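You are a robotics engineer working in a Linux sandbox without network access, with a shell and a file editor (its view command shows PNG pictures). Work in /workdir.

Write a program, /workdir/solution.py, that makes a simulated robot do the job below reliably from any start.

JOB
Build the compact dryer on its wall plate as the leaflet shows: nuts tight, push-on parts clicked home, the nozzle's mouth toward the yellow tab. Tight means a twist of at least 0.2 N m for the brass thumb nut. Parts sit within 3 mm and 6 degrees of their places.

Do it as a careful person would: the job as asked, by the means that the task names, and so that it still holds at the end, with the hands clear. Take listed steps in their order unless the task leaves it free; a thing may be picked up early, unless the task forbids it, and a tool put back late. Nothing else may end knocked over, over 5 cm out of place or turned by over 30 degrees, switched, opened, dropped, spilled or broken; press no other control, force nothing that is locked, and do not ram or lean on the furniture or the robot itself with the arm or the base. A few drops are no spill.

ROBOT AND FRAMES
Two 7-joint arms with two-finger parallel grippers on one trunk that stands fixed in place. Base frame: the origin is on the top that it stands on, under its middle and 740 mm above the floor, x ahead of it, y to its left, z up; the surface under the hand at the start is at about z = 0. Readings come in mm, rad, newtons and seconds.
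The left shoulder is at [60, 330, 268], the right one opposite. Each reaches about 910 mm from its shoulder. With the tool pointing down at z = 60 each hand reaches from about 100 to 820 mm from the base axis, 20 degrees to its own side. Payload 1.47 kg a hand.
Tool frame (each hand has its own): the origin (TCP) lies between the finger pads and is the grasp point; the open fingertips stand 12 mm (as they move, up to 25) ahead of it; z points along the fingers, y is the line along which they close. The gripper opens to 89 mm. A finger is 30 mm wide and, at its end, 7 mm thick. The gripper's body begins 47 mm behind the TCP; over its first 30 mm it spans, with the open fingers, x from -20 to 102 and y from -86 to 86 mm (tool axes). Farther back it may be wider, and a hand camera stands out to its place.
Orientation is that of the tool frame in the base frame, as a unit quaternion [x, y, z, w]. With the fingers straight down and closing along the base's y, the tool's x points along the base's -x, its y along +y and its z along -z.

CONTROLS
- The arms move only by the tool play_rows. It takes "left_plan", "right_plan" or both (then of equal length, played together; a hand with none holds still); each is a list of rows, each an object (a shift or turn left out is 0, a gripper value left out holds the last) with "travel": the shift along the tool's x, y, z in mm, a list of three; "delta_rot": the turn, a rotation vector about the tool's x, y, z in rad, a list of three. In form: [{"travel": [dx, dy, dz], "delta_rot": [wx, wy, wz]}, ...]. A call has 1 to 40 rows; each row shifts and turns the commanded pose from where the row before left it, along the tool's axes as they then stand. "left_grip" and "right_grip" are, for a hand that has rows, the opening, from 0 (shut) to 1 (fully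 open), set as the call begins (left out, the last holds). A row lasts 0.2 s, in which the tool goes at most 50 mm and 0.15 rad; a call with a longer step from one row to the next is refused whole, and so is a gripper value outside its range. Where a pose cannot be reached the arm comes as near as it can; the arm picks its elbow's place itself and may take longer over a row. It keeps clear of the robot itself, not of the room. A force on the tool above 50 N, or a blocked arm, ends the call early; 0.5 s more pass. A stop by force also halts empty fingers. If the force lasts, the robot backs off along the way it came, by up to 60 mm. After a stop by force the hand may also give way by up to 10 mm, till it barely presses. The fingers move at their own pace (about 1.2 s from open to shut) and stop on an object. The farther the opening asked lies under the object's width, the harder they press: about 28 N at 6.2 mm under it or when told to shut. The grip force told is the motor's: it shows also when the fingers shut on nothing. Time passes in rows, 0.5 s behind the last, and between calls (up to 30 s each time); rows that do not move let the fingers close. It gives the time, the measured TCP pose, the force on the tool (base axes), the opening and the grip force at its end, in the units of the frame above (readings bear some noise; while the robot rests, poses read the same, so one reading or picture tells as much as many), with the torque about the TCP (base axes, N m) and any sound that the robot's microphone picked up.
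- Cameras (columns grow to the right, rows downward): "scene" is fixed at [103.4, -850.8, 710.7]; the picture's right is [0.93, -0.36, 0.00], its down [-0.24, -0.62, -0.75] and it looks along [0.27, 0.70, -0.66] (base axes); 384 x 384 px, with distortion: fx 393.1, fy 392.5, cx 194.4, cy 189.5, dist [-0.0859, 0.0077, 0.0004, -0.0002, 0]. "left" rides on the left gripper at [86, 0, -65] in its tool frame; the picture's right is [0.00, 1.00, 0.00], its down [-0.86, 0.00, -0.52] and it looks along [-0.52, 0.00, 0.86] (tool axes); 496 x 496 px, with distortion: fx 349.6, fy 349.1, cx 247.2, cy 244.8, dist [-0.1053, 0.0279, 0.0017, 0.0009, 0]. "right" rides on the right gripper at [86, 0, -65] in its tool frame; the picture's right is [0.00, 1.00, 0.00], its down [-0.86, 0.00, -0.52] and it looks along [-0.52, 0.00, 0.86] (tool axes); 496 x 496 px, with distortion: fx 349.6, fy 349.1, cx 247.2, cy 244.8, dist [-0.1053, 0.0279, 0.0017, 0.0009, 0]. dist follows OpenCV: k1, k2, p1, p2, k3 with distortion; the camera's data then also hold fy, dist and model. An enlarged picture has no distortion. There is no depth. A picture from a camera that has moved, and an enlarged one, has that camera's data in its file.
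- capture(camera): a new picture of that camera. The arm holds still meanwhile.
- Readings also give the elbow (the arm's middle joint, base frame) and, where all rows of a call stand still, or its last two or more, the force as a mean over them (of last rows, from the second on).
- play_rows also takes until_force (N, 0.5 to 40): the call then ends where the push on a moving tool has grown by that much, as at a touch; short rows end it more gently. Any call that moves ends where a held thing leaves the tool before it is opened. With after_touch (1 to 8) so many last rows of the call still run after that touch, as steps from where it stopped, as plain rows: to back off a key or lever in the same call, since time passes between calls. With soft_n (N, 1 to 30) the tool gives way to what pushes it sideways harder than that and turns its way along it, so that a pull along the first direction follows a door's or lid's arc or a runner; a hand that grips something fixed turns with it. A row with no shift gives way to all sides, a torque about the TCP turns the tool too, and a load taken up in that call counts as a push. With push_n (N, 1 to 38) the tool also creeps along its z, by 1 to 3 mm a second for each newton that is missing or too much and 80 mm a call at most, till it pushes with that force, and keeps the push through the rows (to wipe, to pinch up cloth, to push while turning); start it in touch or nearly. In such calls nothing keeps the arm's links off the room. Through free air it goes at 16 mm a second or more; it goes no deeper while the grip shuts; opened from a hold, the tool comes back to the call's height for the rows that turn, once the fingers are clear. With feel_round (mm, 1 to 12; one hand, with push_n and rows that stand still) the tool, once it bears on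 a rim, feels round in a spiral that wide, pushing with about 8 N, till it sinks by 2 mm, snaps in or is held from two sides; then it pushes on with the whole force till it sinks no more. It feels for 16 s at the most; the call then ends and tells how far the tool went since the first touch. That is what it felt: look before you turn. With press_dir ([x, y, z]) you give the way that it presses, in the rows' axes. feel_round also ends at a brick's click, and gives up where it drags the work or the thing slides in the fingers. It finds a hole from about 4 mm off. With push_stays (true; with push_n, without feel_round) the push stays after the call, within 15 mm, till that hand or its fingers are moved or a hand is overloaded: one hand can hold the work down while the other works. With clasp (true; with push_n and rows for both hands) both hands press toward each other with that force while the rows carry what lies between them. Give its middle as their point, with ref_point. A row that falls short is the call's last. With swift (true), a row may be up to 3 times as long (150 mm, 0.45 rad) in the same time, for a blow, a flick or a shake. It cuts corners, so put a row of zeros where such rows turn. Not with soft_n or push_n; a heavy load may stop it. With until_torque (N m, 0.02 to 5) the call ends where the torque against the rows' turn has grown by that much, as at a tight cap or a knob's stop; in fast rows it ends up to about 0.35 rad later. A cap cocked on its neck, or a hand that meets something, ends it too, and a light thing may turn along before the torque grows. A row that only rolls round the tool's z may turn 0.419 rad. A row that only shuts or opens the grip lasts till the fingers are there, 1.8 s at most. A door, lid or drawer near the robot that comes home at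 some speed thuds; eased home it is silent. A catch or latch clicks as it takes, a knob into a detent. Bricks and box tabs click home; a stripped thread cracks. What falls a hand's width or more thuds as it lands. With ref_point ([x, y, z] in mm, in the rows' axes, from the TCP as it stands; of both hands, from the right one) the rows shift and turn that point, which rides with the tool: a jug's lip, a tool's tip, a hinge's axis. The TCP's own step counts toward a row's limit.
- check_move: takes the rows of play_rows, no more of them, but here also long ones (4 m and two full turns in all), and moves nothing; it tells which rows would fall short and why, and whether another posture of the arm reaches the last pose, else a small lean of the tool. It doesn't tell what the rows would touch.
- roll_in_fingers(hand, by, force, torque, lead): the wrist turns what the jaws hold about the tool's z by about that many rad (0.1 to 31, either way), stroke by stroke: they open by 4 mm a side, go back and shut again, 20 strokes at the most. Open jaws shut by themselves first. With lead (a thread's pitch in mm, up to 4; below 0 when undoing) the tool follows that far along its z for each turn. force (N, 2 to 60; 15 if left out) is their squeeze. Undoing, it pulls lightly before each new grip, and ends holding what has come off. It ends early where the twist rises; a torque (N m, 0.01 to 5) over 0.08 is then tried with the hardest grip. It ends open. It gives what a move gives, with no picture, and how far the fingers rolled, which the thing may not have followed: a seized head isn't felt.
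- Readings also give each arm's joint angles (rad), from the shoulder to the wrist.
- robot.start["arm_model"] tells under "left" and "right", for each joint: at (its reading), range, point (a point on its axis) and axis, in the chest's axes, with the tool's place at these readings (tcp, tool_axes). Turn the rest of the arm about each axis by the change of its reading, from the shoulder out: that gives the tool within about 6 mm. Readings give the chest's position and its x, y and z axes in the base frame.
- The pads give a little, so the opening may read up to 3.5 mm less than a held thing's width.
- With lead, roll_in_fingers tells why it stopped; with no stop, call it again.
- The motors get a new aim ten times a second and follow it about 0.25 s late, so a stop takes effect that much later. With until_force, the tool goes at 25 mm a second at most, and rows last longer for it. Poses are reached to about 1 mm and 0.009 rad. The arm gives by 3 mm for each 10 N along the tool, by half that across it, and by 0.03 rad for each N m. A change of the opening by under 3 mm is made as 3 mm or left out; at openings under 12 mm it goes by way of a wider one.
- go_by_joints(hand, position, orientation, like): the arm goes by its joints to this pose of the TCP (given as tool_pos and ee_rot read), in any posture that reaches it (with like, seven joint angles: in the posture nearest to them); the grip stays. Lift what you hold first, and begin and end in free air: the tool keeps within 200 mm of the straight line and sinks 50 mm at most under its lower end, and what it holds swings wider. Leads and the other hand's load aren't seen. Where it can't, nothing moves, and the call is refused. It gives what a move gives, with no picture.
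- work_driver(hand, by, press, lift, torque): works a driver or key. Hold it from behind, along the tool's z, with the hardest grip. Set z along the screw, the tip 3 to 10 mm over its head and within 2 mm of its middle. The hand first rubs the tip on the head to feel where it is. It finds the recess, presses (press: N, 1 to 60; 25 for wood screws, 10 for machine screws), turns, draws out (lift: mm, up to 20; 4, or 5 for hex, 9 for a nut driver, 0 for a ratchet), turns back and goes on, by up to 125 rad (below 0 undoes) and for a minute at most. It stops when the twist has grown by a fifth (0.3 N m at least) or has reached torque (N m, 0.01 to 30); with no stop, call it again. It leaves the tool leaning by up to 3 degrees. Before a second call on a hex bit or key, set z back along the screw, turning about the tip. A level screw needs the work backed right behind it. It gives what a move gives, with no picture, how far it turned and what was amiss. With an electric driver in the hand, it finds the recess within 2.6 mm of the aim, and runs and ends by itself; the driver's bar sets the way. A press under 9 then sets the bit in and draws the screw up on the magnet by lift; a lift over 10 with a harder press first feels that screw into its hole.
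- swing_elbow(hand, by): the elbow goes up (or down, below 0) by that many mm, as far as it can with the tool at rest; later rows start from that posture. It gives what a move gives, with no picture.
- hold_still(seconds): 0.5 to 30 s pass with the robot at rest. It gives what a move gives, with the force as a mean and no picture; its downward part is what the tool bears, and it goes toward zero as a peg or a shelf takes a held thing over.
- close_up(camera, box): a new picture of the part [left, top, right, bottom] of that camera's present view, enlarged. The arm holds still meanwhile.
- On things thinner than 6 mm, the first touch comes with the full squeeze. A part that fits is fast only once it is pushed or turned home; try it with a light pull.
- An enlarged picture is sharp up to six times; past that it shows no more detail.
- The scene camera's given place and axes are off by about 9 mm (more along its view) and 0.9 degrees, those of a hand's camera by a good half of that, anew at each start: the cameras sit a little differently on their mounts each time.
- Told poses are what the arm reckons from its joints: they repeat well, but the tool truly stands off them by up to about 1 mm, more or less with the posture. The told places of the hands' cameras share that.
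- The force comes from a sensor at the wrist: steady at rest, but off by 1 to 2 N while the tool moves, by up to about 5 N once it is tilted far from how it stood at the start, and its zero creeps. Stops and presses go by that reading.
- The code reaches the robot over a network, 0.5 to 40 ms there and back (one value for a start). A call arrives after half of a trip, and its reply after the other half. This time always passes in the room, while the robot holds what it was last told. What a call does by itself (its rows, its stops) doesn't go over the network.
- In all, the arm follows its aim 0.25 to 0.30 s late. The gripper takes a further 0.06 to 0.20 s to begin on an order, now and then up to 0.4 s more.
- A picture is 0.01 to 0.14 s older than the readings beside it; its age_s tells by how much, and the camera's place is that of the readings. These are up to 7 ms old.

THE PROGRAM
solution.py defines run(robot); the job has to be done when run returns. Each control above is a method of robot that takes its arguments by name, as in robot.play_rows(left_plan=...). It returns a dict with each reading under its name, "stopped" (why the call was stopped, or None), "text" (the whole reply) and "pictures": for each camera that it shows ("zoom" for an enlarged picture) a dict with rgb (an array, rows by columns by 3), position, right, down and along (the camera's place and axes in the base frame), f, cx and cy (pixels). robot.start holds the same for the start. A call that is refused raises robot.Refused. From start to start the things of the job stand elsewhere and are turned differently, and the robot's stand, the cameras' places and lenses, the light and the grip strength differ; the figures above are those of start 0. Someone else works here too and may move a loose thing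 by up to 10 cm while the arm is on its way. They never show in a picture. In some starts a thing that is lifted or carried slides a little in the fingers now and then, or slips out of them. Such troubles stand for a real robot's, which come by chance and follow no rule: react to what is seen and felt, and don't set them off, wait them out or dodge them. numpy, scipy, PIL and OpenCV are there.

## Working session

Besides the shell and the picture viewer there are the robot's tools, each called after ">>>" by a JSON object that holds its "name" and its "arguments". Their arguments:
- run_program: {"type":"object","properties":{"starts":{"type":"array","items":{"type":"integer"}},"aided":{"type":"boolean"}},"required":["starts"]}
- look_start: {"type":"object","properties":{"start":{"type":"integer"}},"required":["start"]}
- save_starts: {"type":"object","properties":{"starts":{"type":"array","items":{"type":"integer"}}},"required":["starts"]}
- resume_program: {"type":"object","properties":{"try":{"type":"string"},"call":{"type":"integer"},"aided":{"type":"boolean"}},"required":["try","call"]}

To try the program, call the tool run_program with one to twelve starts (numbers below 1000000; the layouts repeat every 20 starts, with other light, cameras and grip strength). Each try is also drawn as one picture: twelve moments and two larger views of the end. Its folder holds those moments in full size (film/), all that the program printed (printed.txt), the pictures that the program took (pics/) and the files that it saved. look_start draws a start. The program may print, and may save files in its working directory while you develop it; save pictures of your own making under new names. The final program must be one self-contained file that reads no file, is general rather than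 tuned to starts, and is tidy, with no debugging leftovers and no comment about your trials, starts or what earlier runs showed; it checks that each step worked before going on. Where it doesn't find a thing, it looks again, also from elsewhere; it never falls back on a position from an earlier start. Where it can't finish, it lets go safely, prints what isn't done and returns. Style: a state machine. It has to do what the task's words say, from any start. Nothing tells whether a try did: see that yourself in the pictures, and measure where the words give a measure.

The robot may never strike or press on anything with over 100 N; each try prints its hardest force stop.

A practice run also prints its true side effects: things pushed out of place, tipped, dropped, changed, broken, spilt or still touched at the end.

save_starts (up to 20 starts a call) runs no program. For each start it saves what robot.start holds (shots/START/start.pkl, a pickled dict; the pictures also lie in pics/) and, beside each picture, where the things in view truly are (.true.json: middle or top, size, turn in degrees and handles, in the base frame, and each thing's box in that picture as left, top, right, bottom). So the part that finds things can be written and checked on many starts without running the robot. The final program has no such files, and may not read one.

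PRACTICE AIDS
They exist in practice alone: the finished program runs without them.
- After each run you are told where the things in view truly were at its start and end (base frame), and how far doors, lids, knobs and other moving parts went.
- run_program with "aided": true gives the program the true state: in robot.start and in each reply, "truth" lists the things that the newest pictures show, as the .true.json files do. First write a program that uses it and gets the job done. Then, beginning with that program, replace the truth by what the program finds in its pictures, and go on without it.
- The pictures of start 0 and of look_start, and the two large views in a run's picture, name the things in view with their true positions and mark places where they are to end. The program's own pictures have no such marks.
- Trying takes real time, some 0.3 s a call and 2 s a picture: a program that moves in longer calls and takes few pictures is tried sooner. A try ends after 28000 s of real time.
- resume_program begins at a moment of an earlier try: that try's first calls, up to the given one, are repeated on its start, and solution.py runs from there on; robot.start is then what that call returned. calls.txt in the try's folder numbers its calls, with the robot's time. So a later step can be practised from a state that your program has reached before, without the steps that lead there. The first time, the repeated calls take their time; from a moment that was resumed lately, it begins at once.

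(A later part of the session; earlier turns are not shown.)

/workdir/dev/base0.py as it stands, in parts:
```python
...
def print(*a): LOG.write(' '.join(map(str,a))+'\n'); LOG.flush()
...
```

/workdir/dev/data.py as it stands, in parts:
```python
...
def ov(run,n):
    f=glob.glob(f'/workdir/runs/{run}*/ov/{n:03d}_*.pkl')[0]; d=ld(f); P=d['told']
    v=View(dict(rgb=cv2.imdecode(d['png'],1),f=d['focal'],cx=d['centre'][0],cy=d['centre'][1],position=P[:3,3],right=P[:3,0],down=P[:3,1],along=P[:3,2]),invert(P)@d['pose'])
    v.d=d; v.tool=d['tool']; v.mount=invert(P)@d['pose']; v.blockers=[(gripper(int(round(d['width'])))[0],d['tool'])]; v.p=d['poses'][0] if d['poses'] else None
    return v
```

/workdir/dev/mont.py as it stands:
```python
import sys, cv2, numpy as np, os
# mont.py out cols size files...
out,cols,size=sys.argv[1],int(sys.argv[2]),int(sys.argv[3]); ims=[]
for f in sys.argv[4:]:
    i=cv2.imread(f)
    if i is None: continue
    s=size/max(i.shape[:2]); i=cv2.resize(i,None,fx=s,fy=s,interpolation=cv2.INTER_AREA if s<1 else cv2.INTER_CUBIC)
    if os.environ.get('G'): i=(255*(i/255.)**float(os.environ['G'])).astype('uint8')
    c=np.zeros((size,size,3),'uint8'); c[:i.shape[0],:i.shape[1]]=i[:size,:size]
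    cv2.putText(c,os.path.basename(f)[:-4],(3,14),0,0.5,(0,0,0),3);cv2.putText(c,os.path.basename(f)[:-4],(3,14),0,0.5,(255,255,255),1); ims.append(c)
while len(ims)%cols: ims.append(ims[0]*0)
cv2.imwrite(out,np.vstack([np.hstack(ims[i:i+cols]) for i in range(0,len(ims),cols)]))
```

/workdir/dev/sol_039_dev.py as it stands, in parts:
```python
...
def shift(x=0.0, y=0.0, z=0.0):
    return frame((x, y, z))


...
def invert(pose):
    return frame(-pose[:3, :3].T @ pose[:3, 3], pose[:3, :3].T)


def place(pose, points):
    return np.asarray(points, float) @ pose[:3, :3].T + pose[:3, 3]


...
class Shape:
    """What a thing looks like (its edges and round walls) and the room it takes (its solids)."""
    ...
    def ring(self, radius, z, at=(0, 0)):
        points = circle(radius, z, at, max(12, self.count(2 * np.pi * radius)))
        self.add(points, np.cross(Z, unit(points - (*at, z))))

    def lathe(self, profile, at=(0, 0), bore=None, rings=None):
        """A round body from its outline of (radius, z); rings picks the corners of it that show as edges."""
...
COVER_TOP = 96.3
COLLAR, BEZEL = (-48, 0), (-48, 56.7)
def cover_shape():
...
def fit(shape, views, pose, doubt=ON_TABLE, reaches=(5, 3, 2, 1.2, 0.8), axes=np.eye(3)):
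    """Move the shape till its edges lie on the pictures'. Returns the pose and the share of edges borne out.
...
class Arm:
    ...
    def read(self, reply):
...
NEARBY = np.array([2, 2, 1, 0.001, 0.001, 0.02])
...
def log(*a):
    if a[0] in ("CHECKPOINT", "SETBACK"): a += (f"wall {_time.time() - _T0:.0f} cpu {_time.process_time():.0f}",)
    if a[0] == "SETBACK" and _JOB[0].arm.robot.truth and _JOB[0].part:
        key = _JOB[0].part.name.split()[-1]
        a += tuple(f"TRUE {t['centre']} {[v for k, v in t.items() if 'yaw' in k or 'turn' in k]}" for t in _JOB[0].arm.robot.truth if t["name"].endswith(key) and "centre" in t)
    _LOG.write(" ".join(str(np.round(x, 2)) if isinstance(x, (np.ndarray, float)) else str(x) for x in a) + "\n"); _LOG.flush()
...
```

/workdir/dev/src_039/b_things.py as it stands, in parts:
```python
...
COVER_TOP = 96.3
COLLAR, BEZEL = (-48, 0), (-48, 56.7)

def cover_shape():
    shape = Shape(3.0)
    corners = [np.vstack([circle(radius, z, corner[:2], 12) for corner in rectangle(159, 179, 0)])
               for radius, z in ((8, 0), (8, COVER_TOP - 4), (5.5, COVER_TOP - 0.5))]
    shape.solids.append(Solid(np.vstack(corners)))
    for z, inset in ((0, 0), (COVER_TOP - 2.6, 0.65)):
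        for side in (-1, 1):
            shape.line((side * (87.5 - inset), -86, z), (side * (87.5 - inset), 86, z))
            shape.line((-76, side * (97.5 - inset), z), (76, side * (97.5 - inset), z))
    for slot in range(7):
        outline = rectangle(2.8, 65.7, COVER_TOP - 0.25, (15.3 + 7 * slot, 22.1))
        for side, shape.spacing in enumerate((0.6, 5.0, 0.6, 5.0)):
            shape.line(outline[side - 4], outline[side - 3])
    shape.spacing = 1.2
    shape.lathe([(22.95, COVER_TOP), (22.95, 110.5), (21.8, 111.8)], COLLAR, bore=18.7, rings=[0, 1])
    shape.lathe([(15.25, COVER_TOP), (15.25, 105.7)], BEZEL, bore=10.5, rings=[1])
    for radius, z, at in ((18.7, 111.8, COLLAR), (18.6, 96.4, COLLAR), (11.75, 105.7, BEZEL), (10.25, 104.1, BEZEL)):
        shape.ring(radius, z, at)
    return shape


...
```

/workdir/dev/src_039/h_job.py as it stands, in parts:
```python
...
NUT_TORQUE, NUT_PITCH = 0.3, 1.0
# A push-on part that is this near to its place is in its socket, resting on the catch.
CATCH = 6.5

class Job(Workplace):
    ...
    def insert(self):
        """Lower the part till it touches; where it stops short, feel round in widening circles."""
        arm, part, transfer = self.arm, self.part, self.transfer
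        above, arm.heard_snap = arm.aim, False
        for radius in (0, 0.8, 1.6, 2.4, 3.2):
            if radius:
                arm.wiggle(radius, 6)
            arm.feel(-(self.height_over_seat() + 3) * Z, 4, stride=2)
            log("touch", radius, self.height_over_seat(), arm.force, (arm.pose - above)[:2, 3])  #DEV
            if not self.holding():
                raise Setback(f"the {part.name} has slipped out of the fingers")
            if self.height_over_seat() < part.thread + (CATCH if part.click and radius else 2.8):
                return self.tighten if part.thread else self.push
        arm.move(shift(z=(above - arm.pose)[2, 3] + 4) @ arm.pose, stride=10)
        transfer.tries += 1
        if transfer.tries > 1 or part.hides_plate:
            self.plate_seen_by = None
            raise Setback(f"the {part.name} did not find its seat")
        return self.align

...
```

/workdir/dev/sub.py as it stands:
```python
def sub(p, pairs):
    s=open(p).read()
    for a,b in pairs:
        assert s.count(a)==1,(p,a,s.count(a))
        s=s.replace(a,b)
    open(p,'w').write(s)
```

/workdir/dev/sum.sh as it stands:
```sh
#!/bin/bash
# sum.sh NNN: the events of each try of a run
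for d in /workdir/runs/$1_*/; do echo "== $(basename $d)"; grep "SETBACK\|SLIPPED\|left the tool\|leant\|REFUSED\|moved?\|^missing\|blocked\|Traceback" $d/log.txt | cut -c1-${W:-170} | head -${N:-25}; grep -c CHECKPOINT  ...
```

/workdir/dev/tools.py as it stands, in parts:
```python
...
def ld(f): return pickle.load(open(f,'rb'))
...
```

View /workdir/pics/a.png

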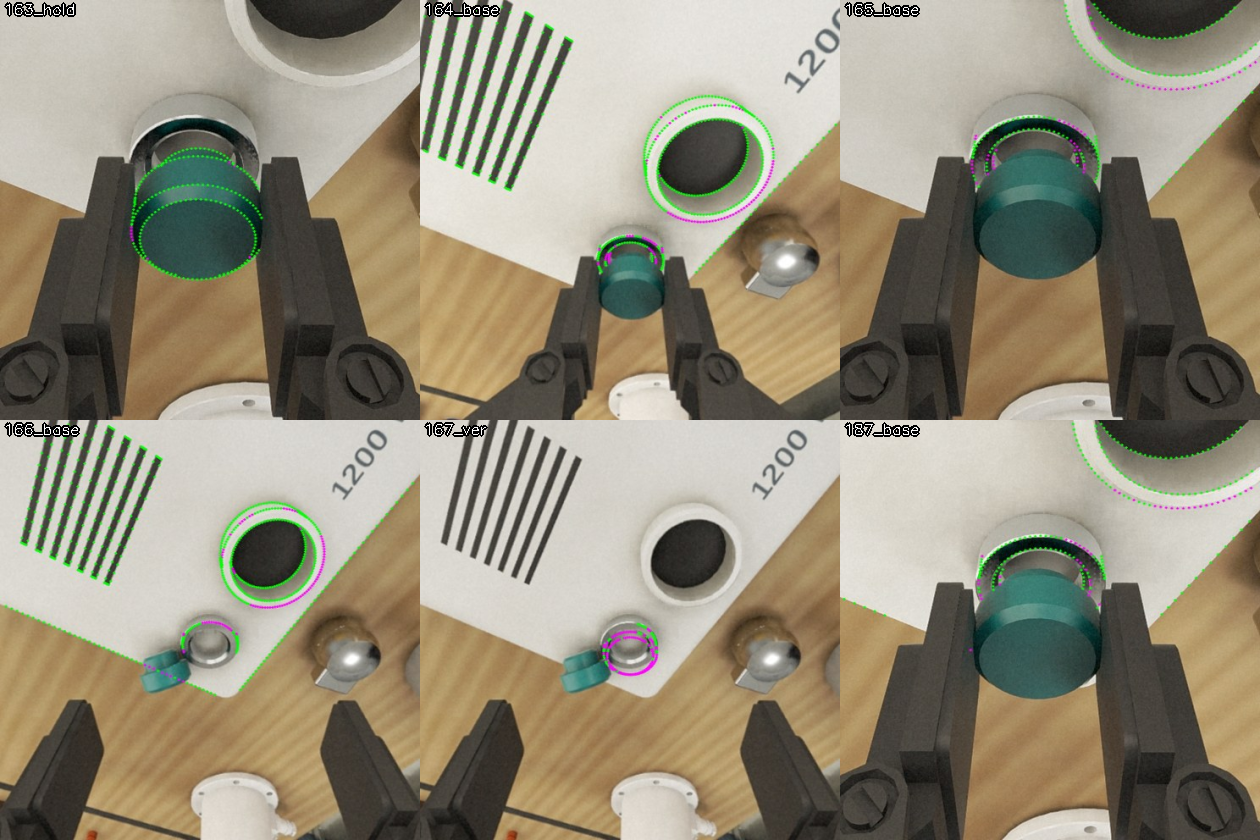

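```bash
cd /workdir; cat > /tmp/touch.py <<'EOF'
import re,glob,sys,collections,numpy as np
D=collections.defaultdict(list)
for f in sorted(sum([glob.glob(f'/workdir/runs/{r}_*/log.txt') for r in sys.argv[1:]],[])):
    cur=None
    for l in open(f):
        if l.startswith('STATE insert'): cur=[]; D[l.split(' ',2)[2].strip()].append(cur)
        elif l.startswith('touch') and cur is not None:
            v=[float(x) for x in re.findall(r'-?\d+\.?\d*',l)]; cur.append(v)
        elif l.startswith('STATE press') and cur is not None: cur.append('press')
for k,v in D.items():
    t=[[x for x in c if x!='press'] for c in v]; t=[c for c in t if c]
    w=[c for c in t if len(c)>1]
    print(f'{k:15s} n={len(t)} wiggled={len(w)} more={sum(len(c)>2 for c in t)} pressed={sum("press" in c for c in v)} first',np.round(sorted(c[0][1] for c in t),1)[::max(1,len(t)//7)],
      'shift',np.round(np.mean([c[-1][5:7] for c in w],0),2) if w else '', 'sd',np.round(np.std([c[-1][5:7] for c in w],0),2) if w else '', 'lastH',np.round(max(c[-1][1] for c in t),1))
EOF
python3 /tmp/touch.py 039 027; sed -n 12,40p dev/data.py | cut -c1-220
```

```text
fuse carrier    n=20 wiggled=20 more=0 pressed=0 first [ 8.3  8.8  9.   9.1  9.3  9.8 10.  10.2 10.3 10.4] shift [-0.16 -0.03] sd [0.21 0.34] lastH 6.1
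terminal block  n=19 wiggled=0 more=0 pressed=7 first [1.2 1.4 1.6 1.6 1.7 1.8 1.8 1.9 1.9 2.2] shift  sd  lastH 2.2
timer           n=19 wiggled=19 more=0 pressed=5 first [ 8.1  8.2  8.5  8.6  9.   9.7  9.7  9.9 10.  10.4] shift [0.04 0.03] sd [0.27 0.2 ] lastH 5.9
motor           n=19 wiggled=2 more=0 pressed=0 first [ 0.1  0.2  0.3  0.3  0.4  0.4  0.5  0.7  0.8 12.7] shift [-0.35 -0.21] sd [0.13 0.19] lastH 0.8
capacitor       n=19 wiggled=7 more=1 pressed=0 first [ 0.   0.5  0.5  0.5  0.6  0.7 14.6 15.  15.2 15.4] shift [ 0.22 -0.05] sd [0.17 0.25] lastH 0.7
fan             n=19 wiggled=10 more=4 pressed=19 first [ 1.4  1.4  1.6  1.6  1.7 12.9 13.  13.2 13.4 13.6] shift [ 0.35 -0.14] sd [0.27 0.26] lastH 1.9
fan housing     n=19 wiggled=1 more=0 pressed=0 first [-0.8 -0.4 -0.   0.2  0.2  0.3  0.4  0.5  0.7 10.8] shift [ 0.28 -0.36] sd [0. 0.] lastH 0.9
thumb nut       n=36 wiggled=19 more=2 pressed=0 first [ 5.5  6.   6.1  6.4 10.1 10.5 10.9 11.5] shift [-0.24 -0.02] sd [0.31 0.55] lastH 6.6
heater          n=18 wiggled=5 more=0 pressed=0 first [0.5 0.8 0.9 1.1 1.1 1.2 1.2 9.4 9.8] shift [ 0.37 -0.06] sd [0.24 0.38] lastH 1.2
air filter      n=18 wiggled=8 more=2 pressed=17 first [-0.4 -0.1 -0.   0.2  0.9  9.2 10.1 10.3 10.8] shift [0.23 0.17] sd [0.46 0.5 ] lastH 5.0
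cover           n=18 wiggled=2 more=0 pressed=18 first [1.5 1.7 1.8 2.1 2.2 2.3 2.4 2.5 3. ] shift [0.38 0.24] sd [0.1  0.78] lastH 3.0
button cap      n=19 wiggled=15 more=0 pressed=8 first [0.2 0.4 4.2 4.6 4.8 5.  5.  5.2 5.6 6.1] shift [-0.09  0.7 ] sd [0.34 0.3 ] lastH 4.8
nozzle          n=17 wiggled=17 more=0 pressed=9 first [ 8.4  9.2  9.4  9.5  9.6  9.8 11.8 12.8 14. ] shift [ 0.33 -0.13] sd [0.26 0.8 ] lastH 6.3
                if k=='wide':
                    for t in tr: add(t)
    return list(out.values())
def pic(f):
    p=json.load(open(f[:-4]+'.json')); p['rgb']=cv2.imread(f)[:,:,::-1].copy(); return p
def views_of(run,first=False):
    out=[]
    for f in sorted(glob.glob(f'/workdir/runs/{run}/pics/*.png')):
        if '/000_' in f and not first or 'scene' in f: continue
        v=View(pic(f)); v.file=f; v.kind=f.split('_')[-1][:-4]; v.tool=v.told@invert(CAMERA); v.blockers=[(gripper(89)[0],v.tool)]; out.append(v)
    return out
RUNS=['009_start0']+[f'010_start{k}' for k in range(20,30)]
def startof(run): return int(run.split('start')[1])
def ov(run,n):
    f=glob.glob(f'/workdir/runs/{run}*/ov/{n:03d}_*.pkl')[0]; d=ld(f); P=d['told']
    v=View(dict(rgb=cv2.imdecode(d['png'],1),f=d['focal'],cx=d['centre'][0],cy=d['centre'][1],position=P[:3,3],right=P[:3,0],down=P[:3,1],along=P[:3,2]),invert(P)@d['pose'])
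    v.d=d; v.tool=d['tool']; v.mount=invert(P)@d['pose']; v.blockers=[(gripper(int(round(d['width'])))[0],d['tool'])]; v.p=d['poses'][0] if d['poses'] else None
    return v
```

```bash
cd /workdir; cat > /tmp/bez.py <<'EOF'
exec(open('/workdir/dev/data.py').read())
def log(*a): pass
def only(rings):
    s=Shape(1.2)
    for r,z,at in rings: s.ring(r,z,at)
    return s
full=cover_shape()
bez=Shape(1.0); bez.lathe([(15.25, COVER_TOP), (15.25, 105.7)], BEZEL, bore=10.5, rings=[1]); bez.ring(11.75,105.7,BEZEL); bez.ring(10.25,104.1,BEZEL)
col=Shape(1.0); col.lathe([(22.95, COVER_TOP), (22.95, 110.5), (21.8, 111.8)], COLLAR, bore=18.7, rings=[0, 1]); col.ring(18.7,111.8,COLLAR); col.ring(18.6,96.4,COLLAR)
for s in range(130,140):
    run=f'039_start{s}'
    for f in sorted(glob.glob(f'/workdir/runs/{run}/ov/*_insp.pkl')):
        d=ld(f)
        if d['part']!='cover': continue
        v=ov(run,int(os.path.basename(f)[:3])); p,a=fit(full,[v],v.p,NEARBY,(2,1.2,.8))
        out=[]
        for sh in (bez,col):
            q,b=max((fit(sh,[v],p@shift(dx,dy),np.array([2,2,.01,1e-4,1e-4,1e-4]),(2,1.2,.8,.6)) for dx in(-1,0,1) for dy in (-1,0,1)),key=lambda e:e[1])
            out+=[np.round((invert(p)@q)[:2,3],2),round(b,2)]
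        print(s,round(a,2),'z',round(p[2,3],1),'eye',np.round(place(invert(p),v.eye)),*out)
EOF
python3 /tmp/bez.py
```

```text
130 0.85 z 1.2 eye [-29. -82. 252.] [0.14 0.53] 0.84 [-0.01 -0.01] 0.82
131 0.72 z 1.7 eye [-37.  82. 237.] [-0.09  1.14] 0.84 [ 0.01 -0.01] 0.75
132 0.35 z 0.2 eye [ -31. -141.  252.] [0.03 0.03] 0.8 [ 0.15 -1.03] 0.27
132 0.82 z 1.2 eye [-35. -81. 250.] [0.16 0.46] 0.75 [-0.01 -0.05] 0.8
133 0.81 z 1.7 eye [-35. -86. 255.] [0.02 0.28] 0.77 [-0.01  0.02] 0.68
134 0.84 z 1.8 eye [-61. -77. 246.] [-0.1   0.11] 0.72 [ 0.06 -0.03] 0.78
135 0.83 z 1.9 eye [-30. -78. 253.] [-0.03  0.53] 0.81 [-0.04 -0.04] 0.78
136 0.81 z 1.7 eye [-29. -84. 251.] [0.03 0.59] 0.75 [ 0.   -0.04] 0.77
137 0.72 z 1.4 eye [-25.  78. 247.] [-0.08  1.17] 0.78 [-0.05 -0.03] 0.7
138 0.77 z 1.2 eye [-31. -82. 250.] [0.06 0.49] 0.75 [-0.03 -0.03] 0.67
139 0.76 z 1.4 eye [-32.  91. 253.] [-0.1   1.14] 0.82 [-0.01 -0.  ] 0.85
```

```bash
cd /workdir; python3 dev/mont.py pics/a.png 4 320 runs/039_start137/ov/02[9]*.jpg runs/039_start137/ov/03[012]*.jpg runs/039_start138/ov/03[0123]*.jpg; for s in 137 138; do grep -A14 "SETBACK the fuse carrier has moved" runs/039_start$s/log.txt | grep "shows\|transfer" | cut -c1-175; grep -B18 "SETBACK the fuse carrier has moved" runs/039_start$s/log.txt | grep transfer | cut -c1-200; done
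```

```text
shows fuse carrier 1.0 0.85 0.89 [155.55 486.34   7.01] 0.0
transfer fuse carrier left False 32.0 58.0 pick [ 40.72 135.98  31.59  65.36  -0.56   0.25] put [-60.75 465.46  31.59  88.08  -0.61   0.02] [287.35 -94.21   7.  ]
transfer fuse carrier right False 26.0 52.0 pick [ 76.07 470.51  32.    -9.2    0.1    0.6 ] put [ 73.25 455.8   31.91  93.84   0.96   0.06] [167.   112.05   0.  ]
```

View /workdir/pics/a.png

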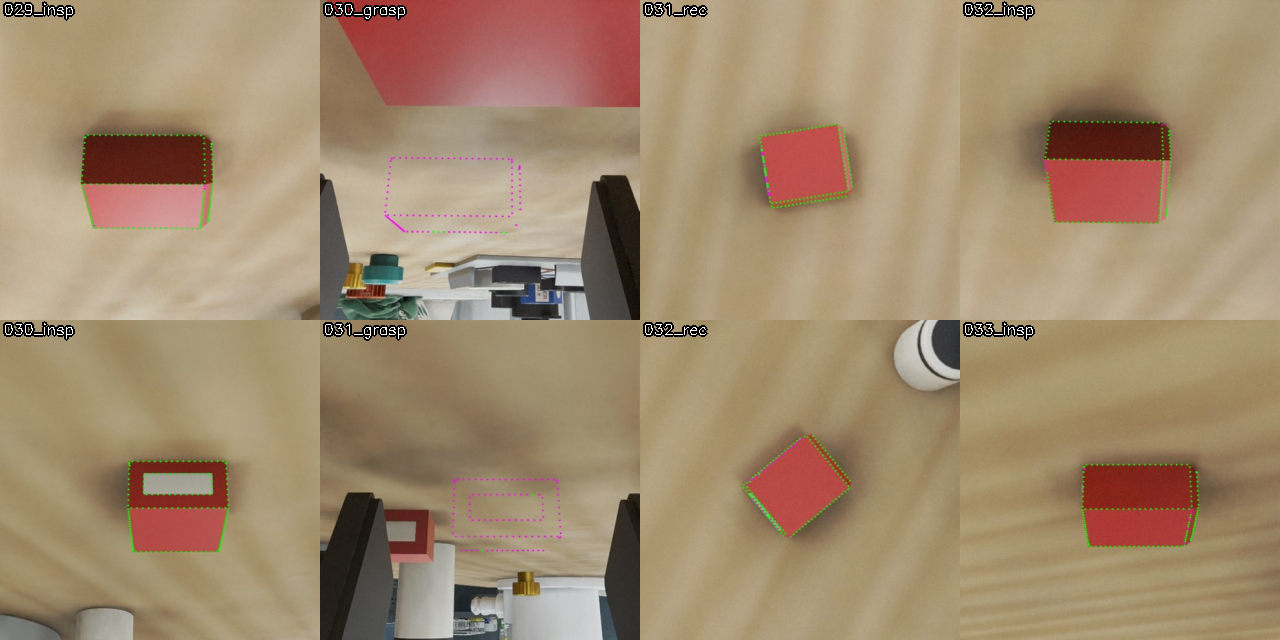

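```bash
cd /workdir; cat > /tmp/e2.py <<'EOF'
exec(open('/workdir/dev/sub.py').read())
sub('src/b_things.py', [
('(-48, 0), (-48, 56.7)', '(-48, 0), (-48, 57.9)'),
('(15.25, 105.7)]', '(15.25, 105.2)]'),
('(11.75, 105.7, BEZEL), (10.25, 104.1, BEZEL)', '(11.75, 105.2, BEZEL), (10.25, 103.6, BEZEL)'),
])
sub('src/h_job.py', [
('''# A push-on part that is this near to its place is in its socket, resting on the catch.
''', '''# A push-on part that is this near to its place, and well past the rim of its socket, rests on the catch.
'''),
('''        above, arm.heard_snap = arm.aim, False
''', '''        above, arm.heard_snap = arm.aim, False
        on_catch = min(CATCH, part.entry - 5)
'''),
('(CATCH if part.click and radius else 2.8)', '(on_catch if part.click and radius else 2.8)'),
])
EOF
python3 /tmp/e2.py; python3 /tmp/bez.py | cut -c1-70; dev/mk.sh none
```

```text
130 0.88 z 1.1 eye [-29. -82. 252.] [ 0.07 -0.48] 0.83 [-0.03  0.07] 0
131 0.84 z 1.7 eye [-37.  82. 237.] [-0.01  0.04] 0.84 [0.02 0.07] 0.7
132 0.36 z -0.1 eye [ -32. -141.  253.] [ 0.08 -0.7 ] 0.8 [1.66 0.68] 
132 0.85 z 1.2 eye [-35. -81. 250.] [ 0.12 -0.52] 0.75 [-0.01  0.04] 0
133 0.81 z 1.6 eye [-34. -86. 255.] [ 0.04 -0.65] 0.76 [-0.03  0.1 ] 0
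134 0.82 z 1.7 eye [-61. -78. 246.] [-0.11 -0.9 ] 0.72 [0.05 0.04] 0.7
135 0.86 z 1.9 eye [-30. -78. 253.] [-0.01 -0.47] 0.81 [-0.04  0.04] 0
136 0.83 z 1.6 eye [-29. -84. 251.] [ 0.02 -0.45] 0.75 [-0.01  0.04] 0
137 0.81 z 1.4 eye [-25.  78. 246.] [-0.04  0.04] 0.78 [-0.03  0.04] 0
138 0.79 z 1.2 eye [-31. -82. 250.] [ 0.1  -0.49] 0.75 [-0.03  0.05] 0
139 0.86 z 1.4 eye [-32.  91. 253.] [-0.05  0.03] 0.82 [0.   0.07] 0.8
```

>>> {"name": "run_program", "arguments": {"starts": [140,141,142,143,144,145,146,147,148,149]}}

```text
start 140: the program ran to its end; ended at 1591 s after 784 calls; force stops 0; side effects: none; picture: runs/040_start140/film.png
truly, at the start (base frame, mm): white capacitor middle [221.0, 101.0, 26.0], turned 28.0 degrees; fan motor middle [200.0, -96.0, 27.0], turned -135.0 degrees; black fan housing middle [416.0, -355.0, 30.0], turned -86.0 degrees; blue timer middle [449.0, -188.0, 14.0], turned -110.0 degrees; green terminal block middle [269.0, -299.0, 8.0], turned -158.0 degrees; red fuse carrier middle [319.0, 163.0, 7.0], turned 101.0 degrees; orange fan middle [261.0, -195.0, 11.0], turned 77.0 degrees; brass thumb nut middle [160.0, -446.0, 10.0], turned -14.0 degrees; brass thumb nut middle [175.0, -338.0, 10.0], turned -63.0 degrees; yellow air filter middle [346.0, -515.0, 9.0], turned 54.0 degrees; brown heater middle [451.0, 199.0, 20.0], turned 18.0 degrees; white dryer cover middle [488.0, 377.0, 56.0], turned -75.0 degrees; air nozzle middle [214.0, 234.0, 21.0], turned 109.0 degrees; dryer leaflet middle [633.0, -42.0, 133.0], turned -88.0 degrees; dryer wall plate middle [357.0, -10.0, 41.0], turned -90.0 degrees
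truly, at the end (base frame, mm): white dryer cover middle [365.0, -10.0, 60.0], turned -91.0 degrees; air nozzle middle [312.0, -10.0, 122.0], turned -90.0 degrees; teal button cap middle [317.0, 48.0, 111.0], turned 5.0 degrees; white valve head middle [415.0, 590.0, 26.0], turned -90.0 degrees; blue valve knob middle [330.0, 627.0, 8.0], turned -90.0 degrees; blue valve knob middle [330.0, 695.0, 8.0], turned -90.0 degrees; white valve head middle [415.0, 540.0, 26.0], turned -90.0 degrees; blue valve knob middle [330.0, 559.0, 8.0], turned -90.0 degrees
The dryer is built.

start 141: the program ran to its end; ended at 1271 s after 635 calls; force stops 0; side effects: none; picture: runs/040_start141/film.png
truly, at the start (base frame, mm): white capacitor middle [257.0, -358.0, 26.0], turned -9.0 degrees; fan motor middle [436.0, -440.0, 27.0], turned -138.0 degrees; black fan housing middle [491.0, -670.0, 30.0], turned 95.0 degrees; blue timer middle [509.0, -533.0, 14.0], turned 47.0 degrees; green terminal block middle [320.0, -446.0, 8.0], turned -50.0 degrees; red fuse carrier middle [356.0, 15.0, 7.0], turned 145.0 degrees; orange fan middle [377.0, -553.0, 11.0], turned -173.0 degrees; brass thumb nut middle [472.0, -350.0, 10.0], turned -34.0 degrees; brass thumb nut middle [494.0, -230.0, 10.0], turned -161.0 degrees; yellow air filter middle [80.0, -508.0, 9.0], turned -159.0 degrees; brown heater middle [210.0, -64.0, 20.0], turned -104.0 degrees; white dryer cover middle [581.0, 127.0, 56.0], turned -166.0 degrees; air nozzle middle [144.0, 47.0, 21.0], turned -74.0 degrees; teal button cap middle [349.0, -49.0, 10.0], turned -164.0 degrees; dryer wall plate middle [357.0, -210.0, 41.0], turned -90.0 degrees; dryer leaflet middle [639.0, -260.0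, 133.0], turned -90.0 degrees
truly, at the end (base frame, mm): white dryer cover middle [366.0, -210.0, 60.0], turned -90.0 degrees; air nozzle middle [313.0, -210.0, 121.0], turned -89.0 degrees; teal button cap middle [318.0, -152.0, 111.0], turned 172.0 degrees; manifold board middle [327.0, 760.0, 18.0], turned -90.0 degrees; brass manifold pipe middle [473.0, 760.0, 27.0], turned -90.0 degrees
The dryer is built.

start 142: the program ran to its end; ended at 1271 s after 615 calls; force stops 0; side effects: none; picture: runs/040_start142/film.png
truly, at the start (base frame, mm): white capacitor middle [511.0, 184.0, 26.0], turned -77.0 degrees; fan motor middle [424.0, -439.0, 27.0], turned -150.0 degrees; black fan housing middle [473.0, -244.0, 30.0], turned 88.0 degrees; blue timer middle [454.0, -125.0, 14.0], turned -93.0 degrees; green terminal block middle [236.0, -229.0, 8.0], turned 67.0 degrees; red fuse carrier middle [186.0, 235.0, 7.0], turned 7.0 degrees; orange fan middle [77.0, -154.0, 11.0], turned -49.0 degrees; brass thumb nut middle [499.0, 49.0, 10.0], turned 143.0 degrees; brass thumb nut middle [500.0, -341.0, 10.0], turned -91.0 degrees; yellow air filter middle [356.0, -208.0, 9.0], turned 71.0 degrees; brown heater middle [432.0, 261.0, 39.0], turned -81.0 degrees; white dryer cover middle [480.0, 430.0, 56.0], turned 126.0 degrees; air nozzle middle [258.0, 437.0, 21.0], turned 157.0 degrees; teal button cap middle [325.0, 179.0, 10.0], turned -92.0 degrees; dryer wall plate middle [357.0, 40.0, 41.0], turned -90.0 degrees; dryer leaflet middle [641.0, -31.0, 133.0], turned -90.0 degrees
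truly, at the end (base frame, mm): white dryer cover middle [364.0, 41.0, 60.0], turned -90.0 degrees; air nozzle middle [311.0, 42.0, 122.0], turned -89.0 degrees; teal button cap middle [317.0, 100.0, 111.0], turned -114.0 degrees
The dryer is built.

start 143: the program ran to its end; ended at 1368 s after 665 calls; force stops 0; side effects: none; picture: runs/040_start143/film.png
truly, at the start (base frame, mm): white capacitor middle [463.0, 4.0, 26.0], turned -5.0 degrees; fan motor middle [484.0, -475.0, 27.0], turned -146.0 degrees; black fan housing middle [398.0, -322.0, 30.0], turned -84.0 degrees; blue timer middle [108.0, -9.0, 14.0], turned -87.0 degrees; green terminal block middle [393.0, -493.0, 8.0], turned -43.0 degrees; red fuse carrier middle [311.0, 139.0, 7.0], turned 127.0 degrees; orange fan middle [212.0, -339.0, 11.0], turned -167.0 degrees; brass thumb nut middle [91.0, -187.0, 10.0], turned 179.0 degrees; brass thumb nut middle [74.0, -109.0, 10.0], turned 7.0 degrees; yellow air filter middle [268.0, -199.0, 9.0], turned 32.0 degrees; brown heater middle [280.0, 388.0, 20.0], turned -85.0 degrees; white dryer cover middle [447.0, 320.0, 56.0], turned -5.0 degrees; air nozzle middle [142.0, 99.0, 21.0], turned -79.0 degrees; teal button cap middle [401.0, 173.0, 10.0], turned 16.0 degrees; dryer wall plate middle [307.0, -10.0, 41.0], turned -90.0 degrees; dryer leaflet middle [589.0, -60.0, 133.0], turned -90.0 degrees
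truly, at the end (base frame, mm): white dryer cover middle [316.0, -9.0, 60.0], turned -90.0 degrees; air nozzle middle [263.0, -9.0, 122.0], turned -90.0 degrees; teal button cap middle [268.0, 49.0, 111.0], turned -2.0 degrees; white valve head middle [365.0, 540.0, 26.0], turned -90.0 degrees; blue valve knob middle [450.0, 660.0, 8.0], turned -90.0 degrees; blue valve knob middle [280.0, 559.0, 8.0], turned -90.0 degrees; green flow limiter middle [205.0, 590.0, 9.0], turned -90.0 degrees
The dryer is built.

start 144: the program ran to its end; ended at 1324 s after 656 calls; force stops 0; side effects: none; picture: runs/040_start144/film.png
truly, at the start (base frame, mm): white capacitor middle [185.0, -217.0, 26.0], turned -143.0 degrees; fan motor middle [158.0, 31.0, 27.0], turned 1.0 degrees; black fan housing middle [425.0, -208.0, 30.0], turned 4.0 degrees; blue timer middle [483.0, -56.0, 14.0], turned -81.0 degrees; green terminal block middle [237.0, -62.0, 8.0], turned -157.0 degrees; red fuse carrier middle [559.0, 444.0, 7.0], turned 130.0 degrees; orange fan middle [298.0, -161.0, 11.0], turned -27.0 degrees; brass thumb nut middle [380.0, -76.0, 10.0], turned -41.0 degrees; brass thumb nut middle [169.0, -102.0, 10.0], turned 30.0 degrees; yellow air filter middle [524.0, -310.0, 9.0], turned -67.0 degrees; brown heater middle [502.0, 205.0, 20.0], turned 177.0 degrees; white dryer cover middle [397.0, 353.0, 56.0], turned -87.0 degrees; air nozzle middle [203.0, 378.0, 21.0], turned 142.0 degrees; teal button cap middle [247.0, 254.0, 10.0], turned -22.0 degrees; dryer wall plate middle [357.0, 90.0, 41.0], turned -90.0 degrees; dryer leaflet middle [645.0, 63.0, 133.0], turned -90.0 degrees
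truly, at the end (base frame, mm): white dryer cover middle [365.0, 91.0, 60.0], turned -90.0 degrees; air nozzle middle [312.0, 91.0, 122.0], turned -88.0 degrees; teal button cap middle [318.0, 149.0, 111.0], turned -16.0 degrees; white valve head middle [415.0, 640.0, 26.0], turned -90.0 degrees; white valve head middle [415.0, 690.0, 26.0], turned -90.0 degrees; blue valve knob middle [330.0, 659.0, 8.0], turned -90.0 degrees; white valve head middle [415.0, 740.0, 26.0], turned -90.0 degrees; white valve head middle [415.0, 790.0, 26.0], turned -90.0 degrees
The dryer is built.

start 145: the program ran to its end; ended at 1759 s after 835 calls; force stops 0; side effects: none; picture: runs/040_start145/film.png
truly, at the start (base frame, mm): white capacitor middle [360.0, -114.0, 26.0], turned -167.0 degrees; black fan housing middle [464.0, -250.0, 30.0], turned -90.0 degrees; blue timer middle [179.0, 38.0, 14.0], turned -4.0 degrees; green terminal block middle [480.0, -124.0, 8.0], turned 92.0 degrees; orange fan middle [359.0, -211.0, 11.0], turned -38.0 degrees; brass thumb nut middle [165.0, -223.0, 10.0], turned 64.0 degrees; brass thumb nut middle [440.0, -353.0, 10.0], turned 36.0 degrees; yellow air filter middle [233.0, -364.0, 9.0], turned -162.0 degrees; brown heater middle [429.0, 200.0, 20.0], turned 156.0 degrees; white dryer cover middle [516.0, 421.0, 56.0], turned 143.0 degrees; air nozzle middle [275.0, 277.0, 21.0], turned 147.0 degrees; teal button cap middle [505.0, 130.0, 10.0], turned 103.0 degrees; dryer wall plate middle [357.0, 40.0, 41.0], turned -90.0 degrees; dryer leaflet middle [642.0, 38.0, 133.0], turned -88.0 degrees
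truly, at the end (base frame, mm): white dryer cover middle [365.0, 41.0, 60.0], turned -90.0 degrees; air nozzle middle [312.0, 40.0, 121.0], turned -88.0 degrees; teal button cap middle [317.0, 99.0, 111.0], turned 16.0 degrees; white valve head middle [415.0, 590.0, 26.0], turned -90.0 degrees; blue valve knob middle [330.0, 677.0, 8.0], turned -90.0 degrees; blue valve knob middle [330.0, 609.0, 8.0], turned -90.0 degrees; green flow limiter middle [255.0, 640.0, 9.0], turned -90.0 degrees; blue valve knob middle [330.0, 745.0, 8.0], turned -90.0 degrees; orange flow limiter middle [255.0, 590.0, 9.0], turned -90.0 degrees
The dryer is built.

start 146: the program ran to its end; ended at 2072 s after 983 calls; force stops 0; side effects: none; picture: runs/040_start146/film.png
truly, at the start (base frame, mm): white capacitor middle [245.0, 10.0, 26.0], turned -171.0 degrees; black fan housing middle [424.0, -195.0, 30.0], turned -94.0 degrees; blue timer middle [333.0, 21.0, 14.0], turned -173.0 degrees; green terminal block middle [511.0, 183.0, 8.0], turned -95.0 degrees; red fuse carrier middle [324.0, 415.0, 7.0], turned -15.0 degrees; orange fan middle [328.0, -142.0, 11.0], turned -180.0 degrees; brass thumb nut middle [400.0, 2.0, 10.0], turned 152.0 degrees; yellow air filter middle [267.0, -282.0, 9.0], turned -156.0 degrees; brown heater middle [639.0, 411.0, 20.0], turned 15.0 degrees; white dryer cover middle [442.0, 586.0, 56.0], turned 173.0 degrees; air nozzle middle [333.0, 356.0, 21.0], turned -91.0 degrees; teal button cap middle [196.0, 381.0, 10.0], turned -7.0 degrees; dryer wall plate middle [357.0, 190.0, 41.0], turned -90.0 degrees; dryer leaflet middle [649.0, 156.0, 133.0], turned -90.0 degrees
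truly, at the end (base frame, mm): white dryer cover middle [364.0, 191.0, 60.0], turned -89.0 degrees; air nozzle middle [311.0, 191.0, 121.0], turned -87.0 degrees; teal button cap middle [316.0, 249.0, 111.0], turned -28.0 degrees; white valve head middle [415.0, 740.0, 26.0], turned -90.0 degrees; blue valve knob middle [330.0, 759.0, 8.0], turned -90.0 degrees
The dryer is built.

start 147: the program ran to its end; ended at 1470 s after 729 calls; force stops 0; side effects: none; picture: runs/040_start147/film.png
truly, at the start (base frame, mm): white capacitor middle [202.0, 98.0, 26.0], turned 1.0 degrees; fan motor middle [254.0, -82.0, 27.0], turned 17.0 degrees; black fan housing middle [502.0, -92.0, 30.0], turned -104.0 degrees; blue timer middle [128.0, -118.0, 14.0], turned 155.0 degrees; green terminal block middle [73.0, 71.0, 8.0], turned 133.0 degrees; red fuse carrier middle [207.0, 182.0, 7.0], turned -116.0 degrees; orange fan middle [339.0, -24.0, 11.0], turned 115.0 degrees; brass thumb nut middle [433.0, -213.0, 10.0], turned -17.0 degrees; brass thumb nut middle [419.0, 15.0, 10.0], turned 165.0 degrees; yellow air filter middle [320.0, -290.0, 9.0], turned -90.0 degrees; brown heater middle [436.0, 332.0, 20.0], turned -109.0 degrees; white dryer cover middle [461.0, 577.0, 56.0], turned -3.0 degrees; teal button cap middle [340.0, 389.0, 10.0], turned -50.0 degrees; dryer leaflet middle [620.0, 218.0, 133.0], turned -89.0 degrees; dryer wall plate middle [357.0, 190.0, 41.0], turned -90.0 degrees
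truly, at the end (base frame, mm): white dryer cover middle [365.0, 190.0, 60.0], turned -91.0 degrees; air nozzle middle [312.0, 190.0, 121.0], turned -89.0 degrees; teal button cap middle [318.0, 248.0, 111.0], turned -137.0 degrees
The dryer is built.

start 148: the program ran to its end; ended at 1372 s after 660 calls; force stops 0; side effects: none; picture: runs/040_start148/film.png
truly, at the start (base frame, mm): white capacitor middle [208.0, 68.0, 26.0], turned 143.0 degrees; fan motor middle [371.0, -275.0, 27.0], turned 140.0 degrees; black fan housing middle [506.0, -280.0, 30.0], turned 85.0 degrees; blue timer middle [448.0, -68.0, 14.0], turned 80.0 degrees; green terminal block middle [304.0, -82.0, 8.0], turned 30.0 degrees; red fuse carrier middle [104.0, 233.0, 7.0], turned 123.0 degrees; orange fan middle [289.0, -163.0, 11.0], turned 133.0 degrees; brass thumb nut middle [364.0, -120.0, 10.0], turned -116.0 degrees; brass thumb nut middle [531.0, -381.0, 10.0], turned 50.0 degrees; yellow air filter middle [152.0, -110.0, 9.0], turned -149.0 degrees; brown heater middle [393.0, 264.0, 20.0], turned -132.0 degrees; white dryer cover middle [460.0, 462.0, 56.0], turned 128.0 degrees; air nozzle middle [178.0, 463.0, 21.0], turned 87.0 degrees; teal button cap middle [519.0, 237.0, 10.0], turned 25.0 degrees; dryer leaflet middle [649.0, 36.0, 133.0], turned -90.0 degrees; dryer wall plate middle [357.0, 90.0, 41.0], turned -90.0 degrees
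truly, at the end (base frame, mm): white dryer cover middle [365.0, 90.0, 60.0], turned -90.0 degrees; air nozzle middle [312.0, 90.0, 122.0], turned -90.0 degrees; teal button cap middle [317.0, 148.0, 111.0], turned -20.0 degrees; white valve head middle [415.0, 640.0, 26.0], turned -90.0 degrees; white valve head middle [415.0, 690.0, 26.0], turned -90.0 degrees; blue valve knob middle [330.0, 659.0, 8.0], turned -90.0 degrees; white valve head middle [415.0, 740.0, 26.0], turned -90.0 degrees; blue valve knob middle [330.0, 727.0, 8.0], turned -90.0 degrees; orange flow limiter middle [255.0, 640.0, 9.0], turned -90.0 degrees; white valve head middle [415.0, 790.0, 26.0], turned -90.0 degrees; green flow limiter middle [255.0, 790.0, 9.0], turned -90.0 degrees
The dryer is built.

start 149: the program ran to its end; ended at 2072 s after 969 calls; force stops 0; side effects: none; picture: runs/040_start149/film.png
truly, at the start (base frame, mm): white capacitor middle [508.0, -122.0, 26.0], turned -151.0 degrees; fan motor middle [235.0, -287.0, 27.0], turned -97.0 degrees; black fan housing middle [570.0, -461.0, 30.0], turned -92.0 degrees; blue timer middle [378.0, -302.0, 14.0], turned 132.0 degrees; green terminal block middle [194.0, -358.0, 8.0], turned 15.0 degrees; red fuse carrier middle [303.0, 252.0, 7.0], turned -121.0 degrees; orange fan middle [400.0, -456.0, 11.0], turned -9.0 degrees; brass thumb nut middle [430.0, -360.0, 10.0], turned -101.0 degrees; brass thumb nut middle [165.0, -147.0, 10.0], turned 98.0 degrees; yellow air filter middle [291.0, -418.0, 9.0], turned 100.0 degrees; brown heater middle [480.0, 83.0, 20.0], turned -155.0 degrees; white dryer cover middle [482.0, 283.0, 56.0], turned 40.0 degrees; air nozzle middle [142.0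, 164.0, 21.0], turned -36.0 degrees; teal button cap middle [308.0, 114.0, 10.0], turned 129.0 degrees; dryer leaflet middle [639.0, -160.0, 133.0], turned -90.0 degrees; dryer wall plate middle [357.0, -110.0, 41.0], turned -90.0 degrees
truly, at the end (base frame, mm): white dryer cover middle [365.0, -110.0, 60.0], turned -90.0 degrees; air nozzle middle [312.0, -110.0, 121.0], turned -91.0 degrees; teal button cap middle [317.0, -52.0, 111.0], turned 106.0 degrees; blue valve knob middle [330.0, 595.0, 8.0], turned -90.0 degrees; blue valve knob middle [330.0, 527.0, 8.0], turned -90.0 degrees; orange flow limiter middle [255.0, 540.0, 9.0], turned -90.0 degrees
The dryer is built.
```

```bash
cd /workdir; rm -rf dev/src_040; cp -r src dev/src_040; W=140 dev/sum.sh 040 | grep -v "^SLIPPED\|^15\|^missing \[\]\|^  #"; python3 /tmp/touch.py 040 | grep "button\|nozzle\|fan  \|nut"
```

```text
== 040_start140
SETBACK the left arm did not get there: stopped in row 8 (left hand): the held thing left the tool; the commanded pose is now the measured o
SETBACK the right arm did not get there: stopped in row 6 (right hand): the held thing left the tool; the commanded pose is now the measured
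SETBACK the thumb nut is not where it was wall 654 cpu 99
SETBACK the right arm did not get there: stopped in row 15 (right hand): the held thing left the tool; the commanded pose is now the measure
== 040_start141
SETBACK the terminal block is not where it was wall 249 cpu 42
== 040_start142
== 040_start143
SETBACK the right arm did not get there: stopped in row 10 (right hand): the held thing left the tool; the commanded pose is now the measure
== 040_start144
SETBACK the left arm did not get there: stopped in row 1 (left hand): the held thing left the tool; the commanded pose is now the measured o
SETBACK the left arm did not get there: stopped in row 4 (left hand): the held thing left the tool; the commanded pose is now the measured o
== 040_start145
SETBACK the right arm did not get there: stopped in row 5 (right hand): the held thing left the tool; the commanded pose is now the measured
SETBACK the left arm did not get there: stopped in row 9 (left hand): the held thing left the tool; the commanded pose is now the measured o
SETBACK the thumb nut is not where it was wall 996 cpu 226
SETBACK the heater is not where it was wall 1421 cpu 259
== 040_start146
SETBACK the right arm did not get there: stopped in row 8 (right hand): the held thing left the tool; the commanded pose is now the measured
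SETBACK the left arm did not get there: stopped in row 7 (left hand): the held thing left the tool; the commanded pose is now the measured o
SETBACK the left arm did not get there: stopped in row 6 (left hand): the held thing left the tool; the commanded pose is now the measured o
SETBACK the fingers did not close on the thumb nut wall 1260 cpu 299
SETBACK the thumb nut is not where it was wall 1295 cpu 303
SETBACK no hand reaches the thumb nut wall 1444 cpu 405
SETBACK the left arm did not get there: stopped in row 6 (left hand): the held thing left the tool; the commanded pose is now the measured o
SETBACK the left arm fell short wall 1845 cpu 488
== 040_start147
SETBACK the right arm did not get there: stopped in row 9 (right hand): the held thing left the tool; the commanded pose is now the measured
SETBACK the left arm did not get there: stopped in row 9 (left hand): the held thing left the tool; the commanded pose is now the measured o
SETBACK the button cap has moved wall 1278 cpu 182
== 040_start148
SETBACK the heater is not where it was wall 885 cpu 80
== 040_start149
SETBACK the right arm did not get there: stopped in row 6 (right hand): the held thing left the tool; the commanded pose is now the measured
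SETBACK the right arm did not get there: stopped in row 6 (right hand): the held thing left the tool; the commanded pose is now the measured
SETBACK the left arm did not get there: stopped in row 4 (left hand): the held thing left the tool; the commanded pose is now the measured o
SETBACK the right arm fell short wall 1689 cpu 357
SETBACK the right arm did not get there: stopped in row 5 (right hand): the held thing left the tool; the commanded pose is now the measured
SETBACK the right arm did not get there: stopped in row 8 (right hand): the held thing left the tool; the commanded pose is now the measured
SETBACK the right arm did not get there: stopped in row 5 (right hand): the held thing left the tool; the commanded pose is now the measured
fan             n=10 wiggled=8 more=2 pressed=10 first [ 1.6  1.7 12.1 12.5 12.7 12.8 12.9 13.  13.4 13.6] shift [0.44 0.03] sd [0.46 0.42] lastH 1.7
thumb nut       n=20 wiggled=6 more=2 pressed=0 first [ 5.6  5.8  6.2  6.2  6.3  6.4  6.6 10.3 10.6 11. ] shift [-0.33  0.09] sd [0.32 0.48] lastH 6.6
button cap      n=10 wiggled=9 more=2 pressed=0 first [-0.   3.4  3.8  4.1  4.2  4.4  4.6  4.8  5.   5.2] shift [-0.26  0.1 ] sd [0.3  0.32] lastH 0.6
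nozzle          n=10 wiggled=10 more=0 pressed=2 first [8.7 8.9 8.9 9.  9.2 9.6 9.6 9.8 9.8 9.9] shift [ 0.15 -0.13] sd [0.14 0.51] lastH 5.3
```

```bash
cd /workdir; L=runs/040_start146/log.txt; n=$(grep -n "SETBACK the fingers did not close" $L | cut -d: -f1); awk -v n=$n 'NR>n-75 && NR<n+260' $L | grep "SETBACK\|hunted\|transfer\|^drag\|ov[0-9]\|grasp off\|CHECKP\|inspect [0-9]\|grip=0.[0-3]" | cut -c1-190 | sed 's/stopped in row.*//' | awk '/^  ov/{printf "%s",$0; o=1; next} {if(o)print ""; o=0; print}'
```

```text
  ov134  ov135  ov136
  #561 t1006.3 play l plan=2 grip=0.39 [399.8, 159.6, 109.2] F [-0.2, -0.6, 0.1] w 34.8 e563 J[-0.4 -0.2  0.8  2.5  0.2  0.7 -1. ] 
  #566 t1168.7 play l plan=2 grip=0.37 [401.0, 158.3, 103.9] F [-0.3, -0.6, -0.1] w 32.8 e564 
  ov137  ov138
CHECKPOINT 569 wall 1237 cpu 295
transfer thumb nut left True 24.8 50.8 pick [-43.99 473.92  32.98  -1.41   0.    -0.  ] put [-10.44 346.87 103.22 -64.66  -0.    -0.  ] [401.24 267.02  70.24]
inspect 2.92 0.0
  ov139
grasp off 0.9 [-0.31 -0.6  -0.35]
  #576 t1182.3 play l plan=2 grip=0.14 [400.5, 3.6, 33.3] F [-0.6, -0.6, -0.3] w 24.0 e525 
SETBACK the left arm did not get there: 
  #579 t1185.0 play l plan=2 grip=0.14 [402.5, 9.4, 162.5] F [-0.5, -0.5, 0.0] w 12.8 e556 
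  #580 t1186.3 play l plan=2 grip=0.37 [402.5, 9.4, 162.5] F [-0.3, -0.6, 0.3] w 32.8 e556 
  ov140
transfer thumb nut left False 24.8 50.8 pick [-37.29 489.76  31.52  -0.93   0.     0.17] put [-39.73 484.58  27.15  94.74   1.13   0.09] [438.05  27.86  16.84]
inspect 0.79 0.0
  ov141
grasp off 0.9 [-1.03 -0.59  0.98]
  #594 t1203.2 play l plan=2 grip=0.14 [450.6, 32.3, 36.2] F [-0.9, -1.3, 7.0] w 14.8 e503 
SETBACK the fingers did not close on the thumb nut wall 1260 cpu 299
  #595 t1205.4 play l plan=2 grip=0.37 [450.4, 32.5, 36.1] F [-0.6, -0.6, 0.3] w 33.2 e502 
  ov142
transfer thumb nut right False 24.8 50.8 pick [ 43.74 539.61  31.52  -1.83   0.01   0.17] put [ 41.52 530.64  27.15  90.08   1.13   0.  ] [451.05  28.69  16.84]
inspect 0.79 0.0
  ov143
grasp off 0.87 [-0.59 -0.37 -0.38]
  #614 t1233.9 play r plan=2 grip=0.14 [449.7, 42.0, 31.6] F [0.0, 0.6, 0.3] w 24.8 e473 
  ov144
transfer thumb nut right False 24.8 50.8 pick [ 42.8  530.75  34.56  88.81   0.61  -0.01] put [ 41.49 529.79  27.15  90.08   1.13   0.  ] [451.07  27.4    6.58]
inspect 12.39 80.77
  ov145
SETBACK the thumb nut is not where it was wall 1295 cpu 303
  ov146  ov147  ov148
hunted thumb nut 0.51 [403.85 155.42  67.34] [-0.16  0.19  0.97] False
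  ov150  ov151  ov152
hunted thumb nut 1.07 [401.05 158.53  80.49] [0. 0. 1.] False
  ov154  ov155  ov156
  #661 t1356.5 play l plan=2 grip=0.0 [438.1, 166.3, 248.7] F [-0.5, -1.0, 0.1] w 0.0 e564 
  #663 t1360.9 play r plan=2 grip=0.0 [336.0, -659.0, 430.7] F [0.9, 0.7, -0.1] w 0.0 e564 J[-0.1 -0.1 -0.7  1.6 -0.1  1.7  0.1] 
SETBACK no hand reaches the thumb nut wall 1444 cpu 405
  ov157
hunted thumb nut 0.98 [447.46  26.64  11.65] [-0.67  0.56  0.49] True
  ov159  ov160  ov161
transfer thumb nut right False 24.8 50.8 pick [ 43.61 525.48  32.85  96.85   0.    -0.  ] put [ 41.04 527.12  28.    92.67   1.08   0.05] [447.47  26.58   0.  ]
inspect 1.71 0.32
  ov162
grasp off 0.83 [ 1.67  0.31 -2.15]
  #693 t1415.3 play r plan=2 grip=0.14 [441.5, 30.4, 32.0] F [0.9, 1.0, 0.2] w 24.8 e504 
  ov163
transfer thumb nut left True 24.8 50.8 pick [-38.05 492.07  32.98   5.79   0.    -0.  ] put [-10.55 347.18 103.18 -64.56  -0.    -0.  ] [401.41 266.23  70.21]
inspect 2.09 0.0
  ov164
grasp off 0.91 [-1.28  0.5   0.55]
  #713 t1449.0 play l plan=2 grip=0.14 [448.1, 28.3, 34.1] F [-0.5, -0.8, 0.3] w 24.0 e520 
  ov165  ov166  ov167  ov168  ov169  ov170
  #728 t1470.5 play l plan=2 grip=0.39 [401.2, 264.5, 109.9] F [-0.7, -1.1, 0.0] w 34.4 e565 
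  #733 t1634.1 play l plan=2 grip=0.37 [399.1, 268.3, 103.5] F [-0.9, -1.1, 0.0] w 32.4 e564 
  ov171  ov172
CHECKPOINT 736 wall 1688 cpu 425
```

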